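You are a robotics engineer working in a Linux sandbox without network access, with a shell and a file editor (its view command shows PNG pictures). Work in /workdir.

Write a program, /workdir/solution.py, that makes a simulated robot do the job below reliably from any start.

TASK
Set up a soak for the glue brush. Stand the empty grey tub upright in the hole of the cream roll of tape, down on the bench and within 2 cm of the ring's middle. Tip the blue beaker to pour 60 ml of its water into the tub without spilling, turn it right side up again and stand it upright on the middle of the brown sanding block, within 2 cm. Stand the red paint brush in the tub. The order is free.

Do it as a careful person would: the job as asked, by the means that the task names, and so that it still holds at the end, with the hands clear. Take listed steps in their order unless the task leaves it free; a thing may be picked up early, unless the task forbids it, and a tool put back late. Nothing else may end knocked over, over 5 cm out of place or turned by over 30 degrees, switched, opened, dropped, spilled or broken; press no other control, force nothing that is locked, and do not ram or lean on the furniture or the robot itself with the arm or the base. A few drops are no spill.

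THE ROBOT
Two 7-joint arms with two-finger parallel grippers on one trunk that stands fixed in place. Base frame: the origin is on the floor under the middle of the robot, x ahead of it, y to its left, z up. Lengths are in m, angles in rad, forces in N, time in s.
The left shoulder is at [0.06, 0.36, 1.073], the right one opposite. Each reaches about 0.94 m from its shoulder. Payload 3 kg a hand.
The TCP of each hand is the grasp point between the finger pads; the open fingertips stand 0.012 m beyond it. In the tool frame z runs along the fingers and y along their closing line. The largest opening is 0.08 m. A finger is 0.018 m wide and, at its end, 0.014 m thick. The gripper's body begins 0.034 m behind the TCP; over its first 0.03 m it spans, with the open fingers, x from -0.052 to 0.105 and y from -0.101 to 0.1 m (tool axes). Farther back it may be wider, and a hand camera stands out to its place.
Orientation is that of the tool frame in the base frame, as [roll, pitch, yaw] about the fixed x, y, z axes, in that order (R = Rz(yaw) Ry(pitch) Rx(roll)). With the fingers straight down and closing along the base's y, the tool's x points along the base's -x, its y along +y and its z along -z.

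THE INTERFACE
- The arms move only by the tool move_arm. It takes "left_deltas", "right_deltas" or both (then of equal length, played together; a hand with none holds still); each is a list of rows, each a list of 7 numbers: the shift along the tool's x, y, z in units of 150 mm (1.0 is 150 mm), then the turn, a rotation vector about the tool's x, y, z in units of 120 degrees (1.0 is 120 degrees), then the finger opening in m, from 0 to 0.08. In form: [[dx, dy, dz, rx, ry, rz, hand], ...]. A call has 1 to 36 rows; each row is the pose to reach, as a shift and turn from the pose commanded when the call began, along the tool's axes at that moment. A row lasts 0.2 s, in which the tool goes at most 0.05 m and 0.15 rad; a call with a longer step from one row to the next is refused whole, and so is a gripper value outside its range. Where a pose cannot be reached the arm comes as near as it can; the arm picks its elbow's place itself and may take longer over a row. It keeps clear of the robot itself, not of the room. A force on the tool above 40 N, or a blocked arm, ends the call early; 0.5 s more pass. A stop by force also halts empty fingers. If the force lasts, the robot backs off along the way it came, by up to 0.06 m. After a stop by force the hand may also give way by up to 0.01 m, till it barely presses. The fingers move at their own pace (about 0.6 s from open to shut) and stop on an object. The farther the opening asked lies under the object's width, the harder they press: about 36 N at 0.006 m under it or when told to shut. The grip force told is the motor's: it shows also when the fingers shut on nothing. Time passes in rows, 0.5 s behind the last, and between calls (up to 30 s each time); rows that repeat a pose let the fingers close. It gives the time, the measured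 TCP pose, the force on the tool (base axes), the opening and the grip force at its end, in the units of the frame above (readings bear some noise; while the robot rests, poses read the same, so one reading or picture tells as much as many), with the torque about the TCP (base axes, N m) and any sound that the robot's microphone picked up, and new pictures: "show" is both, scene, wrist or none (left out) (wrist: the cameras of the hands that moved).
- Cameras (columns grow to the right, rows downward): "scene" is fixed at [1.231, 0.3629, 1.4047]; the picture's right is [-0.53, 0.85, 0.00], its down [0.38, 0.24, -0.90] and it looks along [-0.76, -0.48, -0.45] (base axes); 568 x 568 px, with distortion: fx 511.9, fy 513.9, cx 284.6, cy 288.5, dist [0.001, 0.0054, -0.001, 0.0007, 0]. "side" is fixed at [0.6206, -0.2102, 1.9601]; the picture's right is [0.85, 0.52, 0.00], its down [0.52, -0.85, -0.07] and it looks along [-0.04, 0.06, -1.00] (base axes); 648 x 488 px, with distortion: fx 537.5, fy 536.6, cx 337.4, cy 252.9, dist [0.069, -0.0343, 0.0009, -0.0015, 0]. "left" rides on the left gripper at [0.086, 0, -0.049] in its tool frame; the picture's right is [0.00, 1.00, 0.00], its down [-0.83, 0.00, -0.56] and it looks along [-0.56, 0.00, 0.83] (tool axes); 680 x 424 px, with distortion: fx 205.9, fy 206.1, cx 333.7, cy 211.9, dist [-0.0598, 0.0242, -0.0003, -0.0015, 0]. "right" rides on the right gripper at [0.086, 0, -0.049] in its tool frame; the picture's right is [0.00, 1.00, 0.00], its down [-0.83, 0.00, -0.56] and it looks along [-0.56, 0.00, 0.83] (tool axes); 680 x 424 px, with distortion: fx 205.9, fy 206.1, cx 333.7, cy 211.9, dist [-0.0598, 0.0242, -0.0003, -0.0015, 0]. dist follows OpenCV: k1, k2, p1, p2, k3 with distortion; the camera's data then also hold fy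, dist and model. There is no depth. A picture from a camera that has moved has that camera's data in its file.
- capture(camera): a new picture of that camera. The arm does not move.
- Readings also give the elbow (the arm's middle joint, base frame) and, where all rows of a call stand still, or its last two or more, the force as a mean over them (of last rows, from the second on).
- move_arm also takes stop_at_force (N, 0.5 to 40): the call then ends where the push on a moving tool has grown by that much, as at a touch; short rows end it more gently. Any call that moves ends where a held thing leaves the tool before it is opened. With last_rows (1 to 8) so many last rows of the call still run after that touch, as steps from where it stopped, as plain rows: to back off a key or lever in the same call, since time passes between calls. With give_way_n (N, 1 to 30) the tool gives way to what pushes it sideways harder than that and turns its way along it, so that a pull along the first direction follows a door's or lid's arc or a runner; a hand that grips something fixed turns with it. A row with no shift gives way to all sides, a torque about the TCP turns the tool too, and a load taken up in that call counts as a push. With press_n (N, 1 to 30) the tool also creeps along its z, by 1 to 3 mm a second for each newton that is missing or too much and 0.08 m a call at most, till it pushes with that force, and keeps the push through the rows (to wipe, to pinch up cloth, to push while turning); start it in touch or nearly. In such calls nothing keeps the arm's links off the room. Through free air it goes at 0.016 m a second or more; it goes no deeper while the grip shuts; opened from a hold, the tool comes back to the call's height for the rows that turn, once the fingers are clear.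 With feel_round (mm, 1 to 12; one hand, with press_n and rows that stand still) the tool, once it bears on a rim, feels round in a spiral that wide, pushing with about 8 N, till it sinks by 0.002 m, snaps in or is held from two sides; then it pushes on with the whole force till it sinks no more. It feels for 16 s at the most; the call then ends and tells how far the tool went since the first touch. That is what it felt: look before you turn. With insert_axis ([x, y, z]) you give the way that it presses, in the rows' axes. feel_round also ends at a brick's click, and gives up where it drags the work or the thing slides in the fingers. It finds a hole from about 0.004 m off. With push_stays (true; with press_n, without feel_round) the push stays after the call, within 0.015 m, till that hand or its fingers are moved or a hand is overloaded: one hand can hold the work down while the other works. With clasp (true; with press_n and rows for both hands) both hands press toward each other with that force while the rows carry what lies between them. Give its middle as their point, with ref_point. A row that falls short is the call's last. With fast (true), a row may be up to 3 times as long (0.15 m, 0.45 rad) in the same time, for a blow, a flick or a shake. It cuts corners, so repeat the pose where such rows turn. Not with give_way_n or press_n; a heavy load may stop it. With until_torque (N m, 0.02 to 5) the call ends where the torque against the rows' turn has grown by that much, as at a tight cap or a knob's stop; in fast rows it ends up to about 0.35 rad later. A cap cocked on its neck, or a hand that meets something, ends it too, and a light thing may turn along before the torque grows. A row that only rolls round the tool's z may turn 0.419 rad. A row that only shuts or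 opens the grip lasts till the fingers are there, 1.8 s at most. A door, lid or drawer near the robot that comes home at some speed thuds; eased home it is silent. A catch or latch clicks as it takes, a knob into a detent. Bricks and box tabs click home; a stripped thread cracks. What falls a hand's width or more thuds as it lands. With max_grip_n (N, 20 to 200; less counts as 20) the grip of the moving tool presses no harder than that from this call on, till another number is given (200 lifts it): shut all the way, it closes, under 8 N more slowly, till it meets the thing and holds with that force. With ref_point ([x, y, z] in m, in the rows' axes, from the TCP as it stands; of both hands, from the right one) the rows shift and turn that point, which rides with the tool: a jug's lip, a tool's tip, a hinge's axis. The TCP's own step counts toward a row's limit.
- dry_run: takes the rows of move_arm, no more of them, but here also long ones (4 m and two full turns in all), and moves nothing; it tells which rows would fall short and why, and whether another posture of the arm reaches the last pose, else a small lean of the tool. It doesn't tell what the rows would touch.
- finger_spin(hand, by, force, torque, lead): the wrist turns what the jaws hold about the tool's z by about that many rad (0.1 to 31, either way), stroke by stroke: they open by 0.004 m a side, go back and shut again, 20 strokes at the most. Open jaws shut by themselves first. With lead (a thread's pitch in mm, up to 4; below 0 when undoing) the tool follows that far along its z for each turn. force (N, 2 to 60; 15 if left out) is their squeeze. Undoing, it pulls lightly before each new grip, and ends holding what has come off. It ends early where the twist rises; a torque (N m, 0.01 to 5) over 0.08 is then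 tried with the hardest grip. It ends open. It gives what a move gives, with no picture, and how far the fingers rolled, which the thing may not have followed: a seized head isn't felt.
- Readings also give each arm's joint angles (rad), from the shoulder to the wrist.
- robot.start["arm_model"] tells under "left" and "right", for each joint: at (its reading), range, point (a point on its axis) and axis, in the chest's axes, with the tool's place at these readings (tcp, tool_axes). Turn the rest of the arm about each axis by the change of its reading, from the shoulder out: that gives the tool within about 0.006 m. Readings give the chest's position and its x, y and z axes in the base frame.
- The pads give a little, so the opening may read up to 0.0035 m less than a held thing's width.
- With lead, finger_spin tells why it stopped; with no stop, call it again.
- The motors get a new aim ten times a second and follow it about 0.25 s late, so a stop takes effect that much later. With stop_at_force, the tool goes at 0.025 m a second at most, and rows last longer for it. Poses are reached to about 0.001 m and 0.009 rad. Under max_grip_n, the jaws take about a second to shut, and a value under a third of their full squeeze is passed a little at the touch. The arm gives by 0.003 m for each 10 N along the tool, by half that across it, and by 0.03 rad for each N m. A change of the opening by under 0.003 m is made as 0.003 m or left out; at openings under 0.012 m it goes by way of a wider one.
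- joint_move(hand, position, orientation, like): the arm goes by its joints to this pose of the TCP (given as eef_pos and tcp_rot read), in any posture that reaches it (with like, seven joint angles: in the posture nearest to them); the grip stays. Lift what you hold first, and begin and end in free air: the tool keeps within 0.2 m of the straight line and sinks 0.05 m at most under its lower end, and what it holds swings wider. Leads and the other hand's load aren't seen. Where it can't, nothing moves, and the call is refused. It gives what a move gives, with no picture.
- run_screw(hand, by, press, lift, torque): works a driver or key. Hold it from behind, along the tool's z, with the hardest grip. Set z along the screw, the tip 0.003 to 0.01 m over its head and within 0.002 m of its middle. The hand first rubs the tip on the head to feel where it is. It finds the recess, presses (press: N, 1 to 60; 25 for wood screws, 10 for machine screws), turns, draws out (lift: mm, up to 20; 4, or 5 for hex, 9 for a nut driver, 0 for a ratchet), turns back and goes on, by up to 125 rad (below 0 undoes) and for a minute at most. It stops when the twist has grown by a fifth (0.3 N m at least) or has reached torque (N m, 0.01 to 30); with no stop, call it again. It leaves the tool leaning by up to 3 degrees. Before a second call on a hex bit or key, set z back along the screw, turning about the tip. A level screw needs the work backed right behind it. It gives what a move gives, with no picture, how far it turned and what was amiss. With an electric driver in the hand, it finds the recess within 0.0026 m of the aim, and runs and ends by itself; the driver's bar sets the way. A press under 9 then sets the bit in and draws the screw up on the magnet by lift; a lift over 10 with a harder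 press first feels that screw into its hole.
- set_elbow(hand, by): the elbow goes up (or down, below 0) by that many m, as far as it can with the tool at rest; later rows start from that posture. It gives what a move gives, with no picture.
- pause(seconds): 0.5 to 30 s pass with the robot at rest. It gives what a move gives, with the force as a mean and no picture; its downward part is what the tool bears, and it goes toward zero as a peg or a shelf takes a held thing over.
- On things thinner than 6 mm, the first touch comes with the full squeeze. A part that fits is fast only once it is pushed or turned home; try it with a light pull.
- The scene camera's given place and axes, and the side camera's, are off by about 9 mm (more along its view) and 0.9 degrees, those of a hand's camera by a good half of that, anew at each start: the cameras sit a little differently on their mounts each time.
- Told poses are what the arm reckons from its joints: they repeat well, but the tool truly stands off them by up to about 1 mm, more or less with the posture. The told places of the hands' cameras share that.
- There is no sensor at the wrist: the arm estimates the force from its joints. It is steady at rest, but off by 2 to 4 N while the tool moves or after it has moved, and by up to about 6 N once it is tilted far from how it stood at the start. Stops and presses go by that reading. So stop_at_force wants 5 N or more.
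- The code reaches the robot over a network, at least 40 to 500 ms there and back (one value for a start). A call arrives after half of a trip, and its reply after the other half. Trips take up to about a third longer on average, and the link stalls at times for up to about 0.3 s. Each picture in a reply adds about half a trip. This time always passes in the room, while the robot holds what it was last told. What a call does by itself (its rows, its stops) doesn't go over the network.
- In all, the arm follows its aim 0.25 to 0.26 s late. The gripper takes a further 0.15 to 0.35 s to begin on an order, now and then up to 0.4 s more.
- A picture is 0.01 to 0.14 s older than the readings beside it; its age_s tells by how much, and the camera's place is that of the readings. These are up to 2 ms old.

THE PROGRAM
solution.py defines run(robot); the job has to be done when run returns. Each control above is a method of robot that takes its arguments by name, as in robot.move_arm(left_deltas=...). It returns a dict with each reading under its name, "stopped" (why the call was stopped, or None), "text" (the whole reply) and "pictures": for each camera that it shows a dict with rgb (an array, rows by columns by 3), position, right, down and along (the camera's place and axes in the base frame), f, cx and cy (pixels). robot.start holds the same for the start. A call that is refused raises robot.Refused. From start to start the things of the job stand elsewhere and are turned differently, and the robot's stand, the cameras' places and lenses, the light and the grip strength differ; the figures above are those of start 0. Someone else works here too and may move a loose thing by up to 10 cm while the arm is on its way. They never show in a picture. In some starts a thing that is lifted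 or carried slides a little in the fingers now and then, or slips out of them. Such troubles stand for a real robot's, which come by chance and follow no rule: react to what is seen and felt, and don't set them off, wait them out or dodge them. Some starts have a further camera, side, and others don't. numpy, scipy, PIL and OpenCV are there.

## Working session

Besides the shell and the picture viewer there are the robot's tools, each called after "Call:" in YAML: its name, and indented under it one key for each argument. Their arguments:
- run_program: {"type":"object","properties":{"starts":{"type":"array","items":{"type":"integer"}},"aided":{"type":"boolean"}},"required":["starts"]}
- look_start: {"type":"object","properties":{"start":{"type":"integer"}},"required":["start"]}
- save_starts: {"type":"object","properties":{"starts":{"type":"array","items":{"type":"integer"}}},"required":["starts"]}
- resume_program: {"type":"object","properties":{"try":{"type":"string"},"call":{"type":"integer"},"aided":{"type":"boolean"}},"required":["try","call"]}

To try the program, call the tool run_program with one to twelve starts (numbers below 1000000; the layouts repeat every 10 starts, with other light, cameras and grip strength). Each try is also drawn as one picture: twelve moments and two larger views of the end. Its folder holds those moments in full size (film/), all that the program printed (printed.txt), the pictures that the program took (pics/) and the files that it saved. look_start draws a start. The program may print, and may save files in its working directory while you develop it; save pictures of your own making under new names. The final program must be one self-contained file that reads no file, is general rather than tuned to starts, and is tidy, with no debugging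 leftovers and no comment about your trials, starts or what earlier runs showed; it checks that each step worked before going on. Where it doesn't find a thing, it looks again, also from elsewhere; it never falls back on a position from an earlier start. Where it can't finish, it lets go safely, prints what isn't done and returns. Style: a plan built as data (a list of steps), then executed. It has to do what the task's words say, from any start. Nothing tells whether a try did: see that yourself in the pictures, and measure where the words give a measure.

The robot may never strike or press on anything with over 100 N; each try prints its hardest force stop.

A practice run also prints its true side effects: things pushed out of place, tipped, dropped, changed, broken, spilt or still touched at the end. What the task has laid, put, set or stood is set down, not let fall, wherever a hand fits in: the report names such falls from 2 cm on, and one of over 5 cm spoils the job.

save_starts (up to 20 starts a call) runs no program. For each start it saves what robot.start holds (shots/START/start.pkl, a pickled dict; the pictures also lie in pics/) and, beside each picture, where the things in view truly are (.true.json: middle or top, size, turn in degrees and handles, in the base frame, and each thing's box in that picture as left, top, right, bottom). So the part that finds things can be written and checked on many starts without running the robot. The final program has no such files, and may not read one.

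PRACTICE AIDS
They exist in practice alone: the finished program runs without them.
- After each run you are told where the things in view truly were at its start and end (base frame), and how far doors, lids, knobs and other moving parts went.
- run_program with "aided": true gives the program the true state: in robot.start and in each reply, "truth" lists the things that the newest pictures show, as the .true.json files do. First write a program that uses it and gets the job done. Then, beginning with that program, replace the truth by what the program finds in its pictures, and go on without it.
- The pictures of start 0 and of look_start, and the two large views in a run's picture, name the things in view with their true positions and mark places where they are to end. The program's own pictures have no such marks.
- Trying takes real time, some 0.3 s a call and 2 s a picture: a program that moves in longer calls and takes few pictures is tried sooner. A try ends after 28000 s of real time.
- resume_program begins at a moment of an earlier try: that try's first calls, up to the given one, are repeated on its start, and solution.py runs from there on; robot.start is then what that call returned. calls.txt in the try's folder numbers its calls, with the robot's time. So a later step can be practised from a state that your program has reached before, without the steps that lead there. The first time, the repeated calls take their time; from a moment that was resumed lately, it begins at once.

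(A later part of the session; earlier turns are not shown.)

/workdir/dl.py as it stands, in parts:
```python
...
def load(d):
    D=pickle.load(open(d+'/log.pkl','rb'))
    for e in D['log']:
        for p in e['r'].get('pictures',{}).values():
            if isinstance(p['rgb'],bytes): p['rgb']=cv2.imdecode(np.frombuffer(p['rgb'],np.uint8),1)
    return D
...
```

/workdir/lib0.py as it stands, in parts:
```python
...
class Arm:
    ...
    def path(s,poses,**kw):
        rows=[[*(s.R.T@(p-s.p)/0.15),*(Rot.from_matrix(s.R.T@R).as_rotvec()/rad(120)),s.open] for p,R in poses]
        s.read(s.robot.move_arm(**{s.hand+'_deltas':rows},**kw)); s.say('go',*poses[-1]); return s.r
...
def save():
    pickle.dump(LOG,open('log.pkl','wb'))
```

View /workdir/v/ends.png

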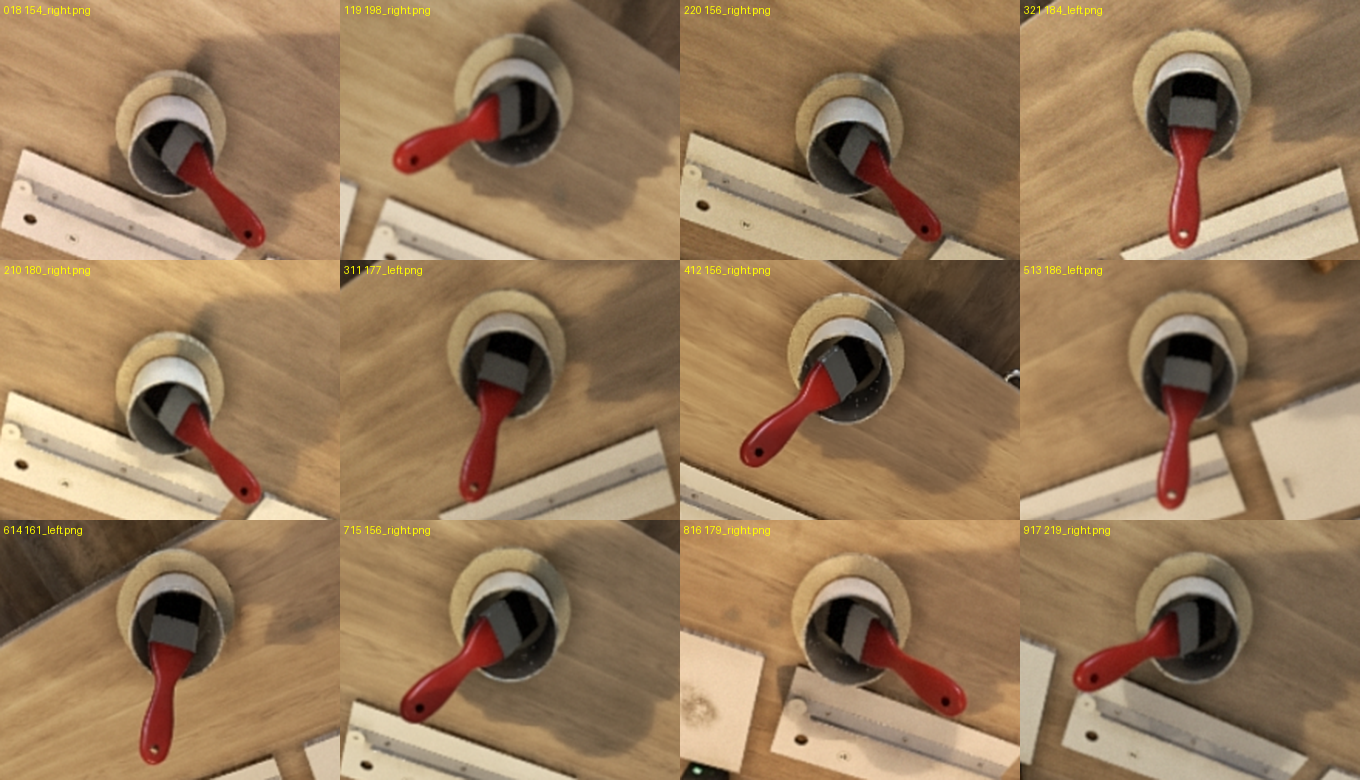

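```bash
cd /workdir && python3 - <<'E'
from PIL import Image, ImageDraw
import glob
sets={'025_start104':['037_right','048_right'],'026_start513':['038_right','050_right'],'026_start816':['032_right','043_right'],'026_start1321':['038_right','048_right']}
import json
im=Image.new('RGB',(1360,4*300))
for k,(r,fs) in enumerate(sets.items()):
    for j,f in enumerate(fs):
        p=Image.open(f'runs/{r}/pics/{f}.png').convert('RGB').crop((0,30,680,330))
        d=json.load(open(f'runs/{r}/pics/{f}.json'))
        ImageDraw.Draw(p).text((4,4),r+' '+f+' '+str([round(x,3) for x in d.get('position',[])]),fill='yellow')
        im.paste(p,(j*680,k*300))
im.save('v/a.png')
E
for s in 026_start1119 026_start917 026_start210; do echo $s; cat runs/$s/calls.txt | awk '{printf "%s:%s ", $1,substr($4,1,1)}' | cut -c1-1200; echo;  ls runs/$s/pics/*.png | xargs -n1 basename | sed 's/.png//' | tr '\n' ' '; echo; done
```

```text
026_start1119
1:j 2:j 3:c 4:m 5:c 6:m 7:c 8:m 9:c 10:m 11:c 12:j 13:j 14:c 15:m 16:c 17:m 18:c 19:m 20:c 21:m 22:c 23:j 24:c 25:j 26:c 27:j 28:c 29:m 30:c 31:m 32:c 33:m 34:m 35:m 36:c 37:m 38:c 39:m 40:c 41:m 42:c 43:m 44:m 45:m 46:m 47:m 48:j 49:c 50:j 51:c 52:j 53:c 54:m 55:m 56:j 57:j 58:c 59:j 60:c 61:m 62:c 63:m 64:c 65:m 66:m 67:m 68:c 69:m 70:c 71:p 72:c 73:m 74:p 75:c 76:m 77:c 78:m 79:c 80:m 81:c 82:m 83:m 84:c 85:m 86:m 87:c 88:m 89:m 90:m 91:m 92:m 93:j 94:c 95:j 96:c 97:m 98:m 99:j 100:j 101:c 102:j 103:c 104:j 105:c 106:m 107:c 108:m 109:c 110:m 111:m 112:m 113:j 114:c 115:j 116:c 117:j 118:c 119:j 120:c 121:j 122:c 123:m 124:c 125:m 126:c 127:m 128:m 129:m 130:c 131:m 132:c 133:m 134:m 135:j 136:c 137:j 138:c 139:j 140:c 141:j 142:c 143:j 144:c 145:m 146:c 147:m 148:c 149:m 150:m 151:m 152:c 153:m 154:c 155:m 156:c 157:m 158:m 159:m 160:m 161:m 162:m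 163:m 164:m 165:j 166:c 167:j 

000_left 000_right 000_scene 000_side 003_left 006_left 008_left 011_left 013_left 017_right 020_right 022_right 025_right 027_right 030_right 032_right 035_right 037_right 039_right 044_right 047_right 049_right 052_right 061_right 063_right 065_right 072_left 074_left 077_left 079_left 084_left 087_left 089_left 093_left 096_left 099_left 101_left 105_left 109_left 117_left 119_left 125_right 127_right 130_right 132_right 134_right 140_right 142_right 144_right 147_right 149_right 151_right 153_right 158_right 160_right 165_right 167_right 169_right 171_right 174_right 176_right 178_right 182_right 185_right 187_right 198_right 
026_start917
1:j 2:j 3:c 4:m 5:c 6:m 7:c 8:m 9:c 10:m 11:c 12:j 13:j 14:c 15:m 16:c 17:m 18:c 19:m 20:c 21:m 22:c 23:j 24:c 25:j 26:c 27:j 28:c 29:m 30:c 31:m 32:c 33:m 34:m 35:m 36:c 37:m 38:c 39:m 40:c 41:m 42:c 43:m 44:m 45:m 46:m 47:m 48:j 49:c 50:j 51:c 52:j 53:c 54:m 55:m 56:j 57:j 58:c 59:m 60:m 61:j 62:j 63:c 64:m 65:c 66:m 67:c 68:m 69:m 70:m 71:c 72:m 73:c 74:m 75:m 76:m 77:m 78:m 79:m 80:m 81:j 82:c 83:m 84:m 85:j 86:j 87:c 88:m 89:m 90:j 91:j 92:c 93:m 94:c 95:m 96:c 97:m 98:m 99:m 100:c 101:m 102:c 103:p 104:c 105:m 106:p 107:c 108:m 109:c 110:m 111:c 112:m 113:c 114:m 115:c 116:m 117:m 118:c 119:m 120:m 121:c 122:m 123:m 124:m 125:m 126:m 127:m 128:m 129:j 130:j 131:c 132:j 133:c 134:m 135:m 136:j 137:j 138:c 139:j 140:c 141:j 142:c 143:m 144:c 145:m 146:c 147:m 148:m 149:m 150:c 151:m 152:c 153:m 154:m 155:j 156:c 157:j 158:c 159:j 160:c 161:j 162:c 163:j 164:c 165:m 166:c 167:m 168:c 169:m 170:m 171:m 172:c 173:m 174:c 175:m 176:c 177:m 178:m 179:m 180:m 181:m 182:m 183:m 184:m 185:j 186:c 187:j 

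000_left 000_right 000_scene 000_side 003_left 006_left 008_left 011_left 013_left 017_right 019_right 022_right 024_right 027_right 030_right 032_right 035_right 037_right 039_right 044_right 046_right 049_right 051_right 060_right 062_right 064_right 070_left 077_right 079_right 081_right 086_right 089_right 100_right 106_left 112_right 114_right 116_right 121_right 124_right 126_right 130_right 132_right 135_right 137_right 139_right 143_right 147_right 158_left 160_left 166_right 168_right 170_right 173_right 175_right 179_right 181_right 186_right 188_right 190_right 192_right 195_right 197_right 199_right 203_right 205_right 208_right 219_right 
026_start210
1:j 2:j 3:c 4:m 5:c 6:m 7:c 8:m 9:c 10:m 11:c 12:j 13:j 14:c 15:m 16:c 17:m 18:c 19:m 20:c 21:m 22:c 23:j 24:c 25:j 26:c 27:j 28:c 29:m 30:c 31:m 32:c 33:m 34:m 35:m 36:c 37:m 38:c 39:m 40:m 41:m 42:m 43:j 44:c 45:j 46:c 47:j 48:c 49:j 50:c 51:j 52:c 53:m 54:c 55:m 56:c 57:m 58:m 59:m 60:c 61:m 62:c 63:m 64:c 65:m 66:c 67:m 68:m 69:m 70:m 71:m 72:j 73:c 74:j 75:c 76:j 77:c 78:m 79:m 80:j 81:j 82:c 83:j 84:c 85:m 86:c 87:m 88:c 89:m 90:m 91:m 92:c 93:m 94:c 95:p 96:c 97:m 98:p 99:c 100:m 101:c 102:m 103:c 104:m 105:c 106:m 107:m 108:c 109:m 110:m 111:c 112:m 113:m 114:m 115:m 116:m 117:j 118:c 119:j 120:c 121:m 122:m 123:j 124:j 125:c 126:j 127:c 128:j 129:c 130:m 131:c 132:m 133:c 134:m 135:m 136:m 137:c 138:m 139:c 140:m 141:c 142:m 143:m 144:m 145:m 146:m 147:m 148:m 149:m 150:j 151:c 152:j 

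000_left 000_right 000_scene 000_side 003_left 006_left 008_left 011_left 013_left 017_right 019_right 022_right 024_right 027_right 030_right 032_right 034_right 037_right 039_right 044_right 046_right 054_right 056_right 059_right 061_right 063_right 066_right 068_right 073_right 075_right 078_right 080_right 089_right 091_right 093_right 100_left 102_left 104_left 107_left 111_left 114_left 116_left 119_left 122_left 124_left 127_left 131_left 134_left 142_left 145_left 150_right 153_right 155_right 157_right 159_right 164_right 166_right 168_right 180_right 
```

View /workdir/v/a.png

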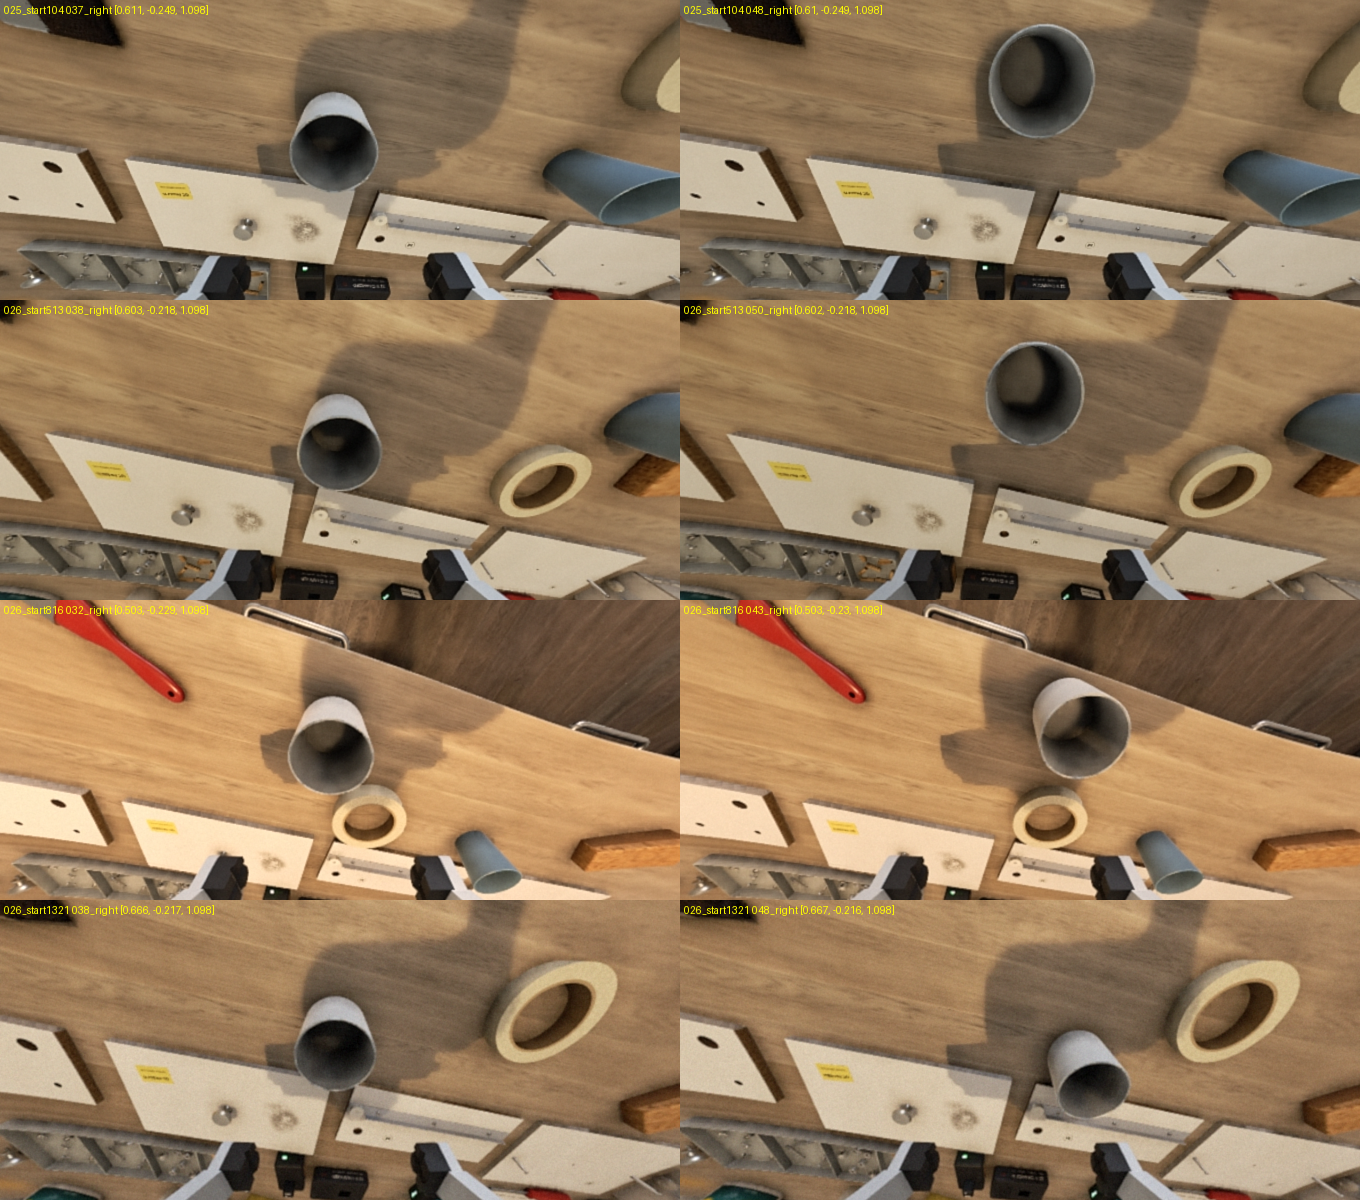

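```bash
cd /workdir && python3 - <<'E'
from PIL import Image, ImageDraw
import glob, json, os
def pics(r): return sorted(glob.glob(f'runs/{r}/pics/*.png'))
for r in ['025_start102','026_start1119','026_start917','025_start109','026_start210']:
    print(r)
    for f in pics(r)[-26:] if r!='026_start210' else pics(r)[14:30]:
        d=json.load(open(f[:-4]+'.json'))
        print('  ',os.path.basename(f)[:-4],[round(x,2) for x in d['position']],end=';')
    print()
E
```

```text
025_start102
   088_left [0.72, 0.1, 1.12];   092_left [0.69, 0.02, 1.12];   094_left [0.64, -0.03, 1.07];   097_left [0.62, -0.06, 1.03];   099_left [0.62, -0.06, 1.02];   102_left [0.62, -0.06, 1.02];   106_left [0.64, 0.36, 1.13];   109_left [0.75, 0.37, 1.07];   118_left [0.67, 0.37, 1.1];   120_left [0.67, 0.37, 1.1];   126_right [0.59, -0.06, 1.1];   128_right [0.51, -0.35, 1.1];   131_right [0.83, -0.33, 1.1];   133_right [0.83, -0.33, 0.99];   135_right [0.83, -0.33, 0.93];   141_right [0.59, -0.06, 1.18];   143_right [0.64, -0.1, 1.18];   145_right [0.59, -0.06, 1.1];   148_right [0.51, -0.35, 1.1];   151_right [0.84, -0.37, 1.1];   153_right [0.84, -0.37, 0.99];   155_right [0.84, -0.37, 0.93];   159_right [0.84, -0.37, 0.9];   162_right [0.84, -0.37, 1.1];   164_right [0.66, -0.01, 1.19];   176_right [0.59, -0.06, 1.18];
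026_start1119
   119_left [0.69, 0.43, 1.1];   125_right [0.62, -0.06, 1.1];   127_right [0.58, -0.32, 1.1];   130_right [0.64, -0.54, 1.1];   132_right [0.64, -0.54, 0.99];   134_right [0.64, -0.54, 0.93];   140_right [0.62, -0.06, 1.18];   142_right [0.67, -0.1, 1.18];   144_right [0.62, -0.06, 1.1];   147_right [0.59, -0.31, 1.1];   149_right [0.68, -0.52, 1.1];   151_right [0.68, -0.52, 0.99];   153_right [0.68, -0.51, 0.93];   158_right [0.68, -0.51, 0.9];   160_right [0.68, -0.51, 1.1];   165_right [0.62, -0.06, 1.18];   167_right [0.67, -0.1, 1.18];   169_right [0.62, -0.06, 1.1];   171_right [0.61, -0.38, 1.1];   174_right [0.68, -0.51, 1.1];   176_right [0.68, -0.51, 0.99];   178_right [0.68, -0.51, 0.93];   182_right [0.68, -0.51, 0.9];   185_right [0.68, -0.51, 1.1];   187_right [0.69, -0.01, 1.19];   198_right [0.62, -0.06, 1.18];
026_start917
   132_right [0.67, -0.04, 1.07];   135_right [0.66, -0.01, 1.03];   137_right [0.66, -0.01, 1.03];   139_right [0.65, -0.01, 1.02];   143_right [0.52, 0.26, 1.12];   147_right [0.57, 0.36, 1.07];   158_left [0.48, 0.36, 1.1];   160_left [0.48, 0.36, 1.1];   166_right [0.6, -0.1, 1.1];   168_right [0.5, -0.29, 1.1];   170_right [0.64, -0.5, 1.1];   173_right [0.64, -0.5, 0.99];   175_right [0.64, -0.5, 0.93];   179_right [0.64, -0.5, 0.9];   181_right [0.64, -0.5, 1.1];   186_right [0.6, -0.1, 1.18];   188_right [0.65, -0.15, 1.18];   190_right [0.6, -0.1, 1.1];   192_right [0.56, -0.27, 1.1];   195_right [0.7, -0.42, 1.1];   197_right [0.7, -0.42, 0.99];   199_right [0.69, -0.42, 0.93];   203_right [0.7, -0.42, 0.9];   205_right [0.69, -0.42, 1.1];   208_right [0.68, -0.06, 1.19];   219_right [0.6, -0.1, 1.18];
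025_start109
   092_left [0.72, 0.01, 1.12];   095_left [0.68, -0.05, 1.07];   098_left [0.66, -0.07, 1.03];   100_left [0.66, -0.07, 1.02];   104_left [0.69, 0.42, 1.12];   108_left [0.8, 0.45, 1.07];   116_left [0.69, 0.43, 1.1];   118_left [0.69, 0.43, 1.1];   124_right [0.62, -0.06, 1.1];   126_right [0.58, -0.32, 1.1];   129_right [0.64, -0.54, 1.1];   131_right [0.64, -0.54, 0.99];   133_right [0.64, -0.54, 0.93];   138_right [0.64, -0.54, 0.9];   140_right [0.64, -0.54, 1.1];   145_right [0.62, -0.06, 1.18];   147_right [0.67, -0.1, 1.18];   149_right [0.62, -0.06, 1.1];   151_right [0.59, -0.26, 1.1];   154_right [0.69, -0.4, 1.1];   156_right [0.69, -0.4, 0.99];   158_right [0.7, -0.4, 0.93];   162_right [0.69, -0.4, 0.9];   165_right [0.69, -0.4, 1.1];   167_right [0.7, -0.01, 1.19];   178_right [0.62, -0.06, 1.18];
026_start210
   030_right [0.64, -0.09, 1.1];   032_right [0.51, -0.31, 1.1];   034_right [0.51, -0.33, 1.1];   037_right [0.51, -0.33, 1.04];   039_right [0.51, -0.33, 1.01];   044_right [0.51, -0.33, 0.96];   046_right [0.51, -0.33, 1.02];   054_right [0.55, -0.25, 1.1];   056_right [0.64, -0.09, 1.1];   059_right [0.64, -0.09, 1.1];   061_right [0.53, -0.28, 1.1];   063_right [0.52, -0.26, 1.1];   066_right [0.52, -0.26, 1.04];   068_right [0.52, -0.26, 1.01];   073_right [0.52, -0.26, 0.96];   075_right [0.52, -0.26, 1.02];
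```

```bash
cd /workdir && python3 - <<'E'
from PIL import Image, ImageDraw
sets=[('025_start102',['128_right','148_right']),('026_start1119',['127_right','147_right','171_right']),('026_start917',['168_right','181_right','192_right']),('025_start109',['126_right','140_right','151_right']),('026_start210',['032_right','046_right','054_right'])]
W,H=453,283
im=Image.new('RGB',(3*W,5*H))
for k,(r,fs) in enumerate(sets):
    for j,f in enumerate(fs):
        p=Image.open(f'runs/{r}/pics/{f}.png').convert('RGB').resize((W,H),Image.LANCZOS)
        ImageDraw.Draw(p).text((4,4),r+' '+f,fill='yellow')
        im.paste(p,(j*W,k*H))
im.save('v/a.png')
E
```

```text
(no output)
```

View /workdir/v/a.png

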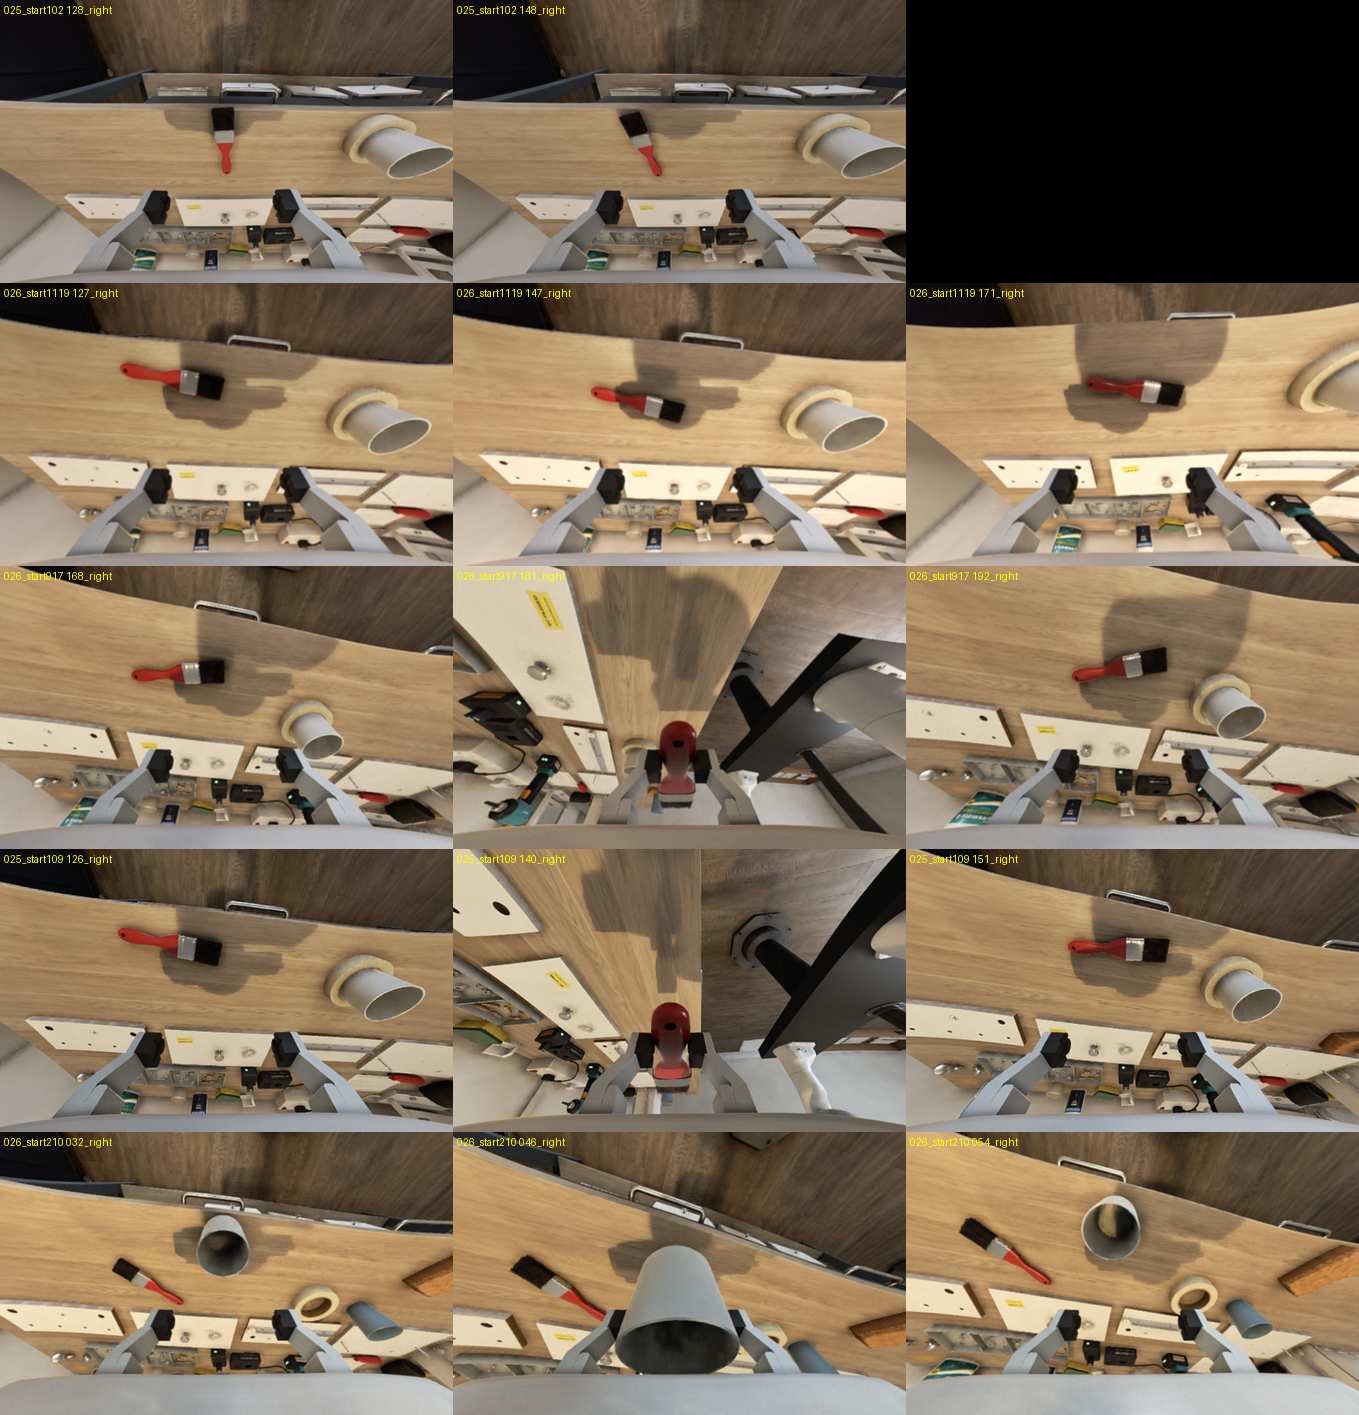

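```bash
cd /workdir && md5sum solution.py runs/025_start100/solution.py runs/026_start1321/solution.py && grep -nE "^import|^from|print\(|open\(" solution.py
```

```text
2a7c2cf06dc58dd23ff3a74e293c3228  solution.py
2a7c2cf06dc58dd23ff3a74e293c3228  runs/025_start100/solution.py
2a7c2cf06dc58dd23ff3a74e293c3228  runs/026_start1321/solution.py
7:from collections import namedtuple
8:from copy import copy
9:from itertools import combinations, product
11:import cv2
12:import numpy as np
13:from scipy import ndimage
14:from scipy.optimize import brentq, least_squares
15:from scipy.spatial.transform import Rotation
1412:            print(f"Setback in '{step.name}': {setback}")
1424:        print(f"The hands could not be drawn clear: {setback}")
1426:        print(f"Poured {DOSE + job.keep - job.water:.0f} ml.")
1427:    print("Not done: " + "; ".join(step.name for step in undone) if undone else "All done.")
```

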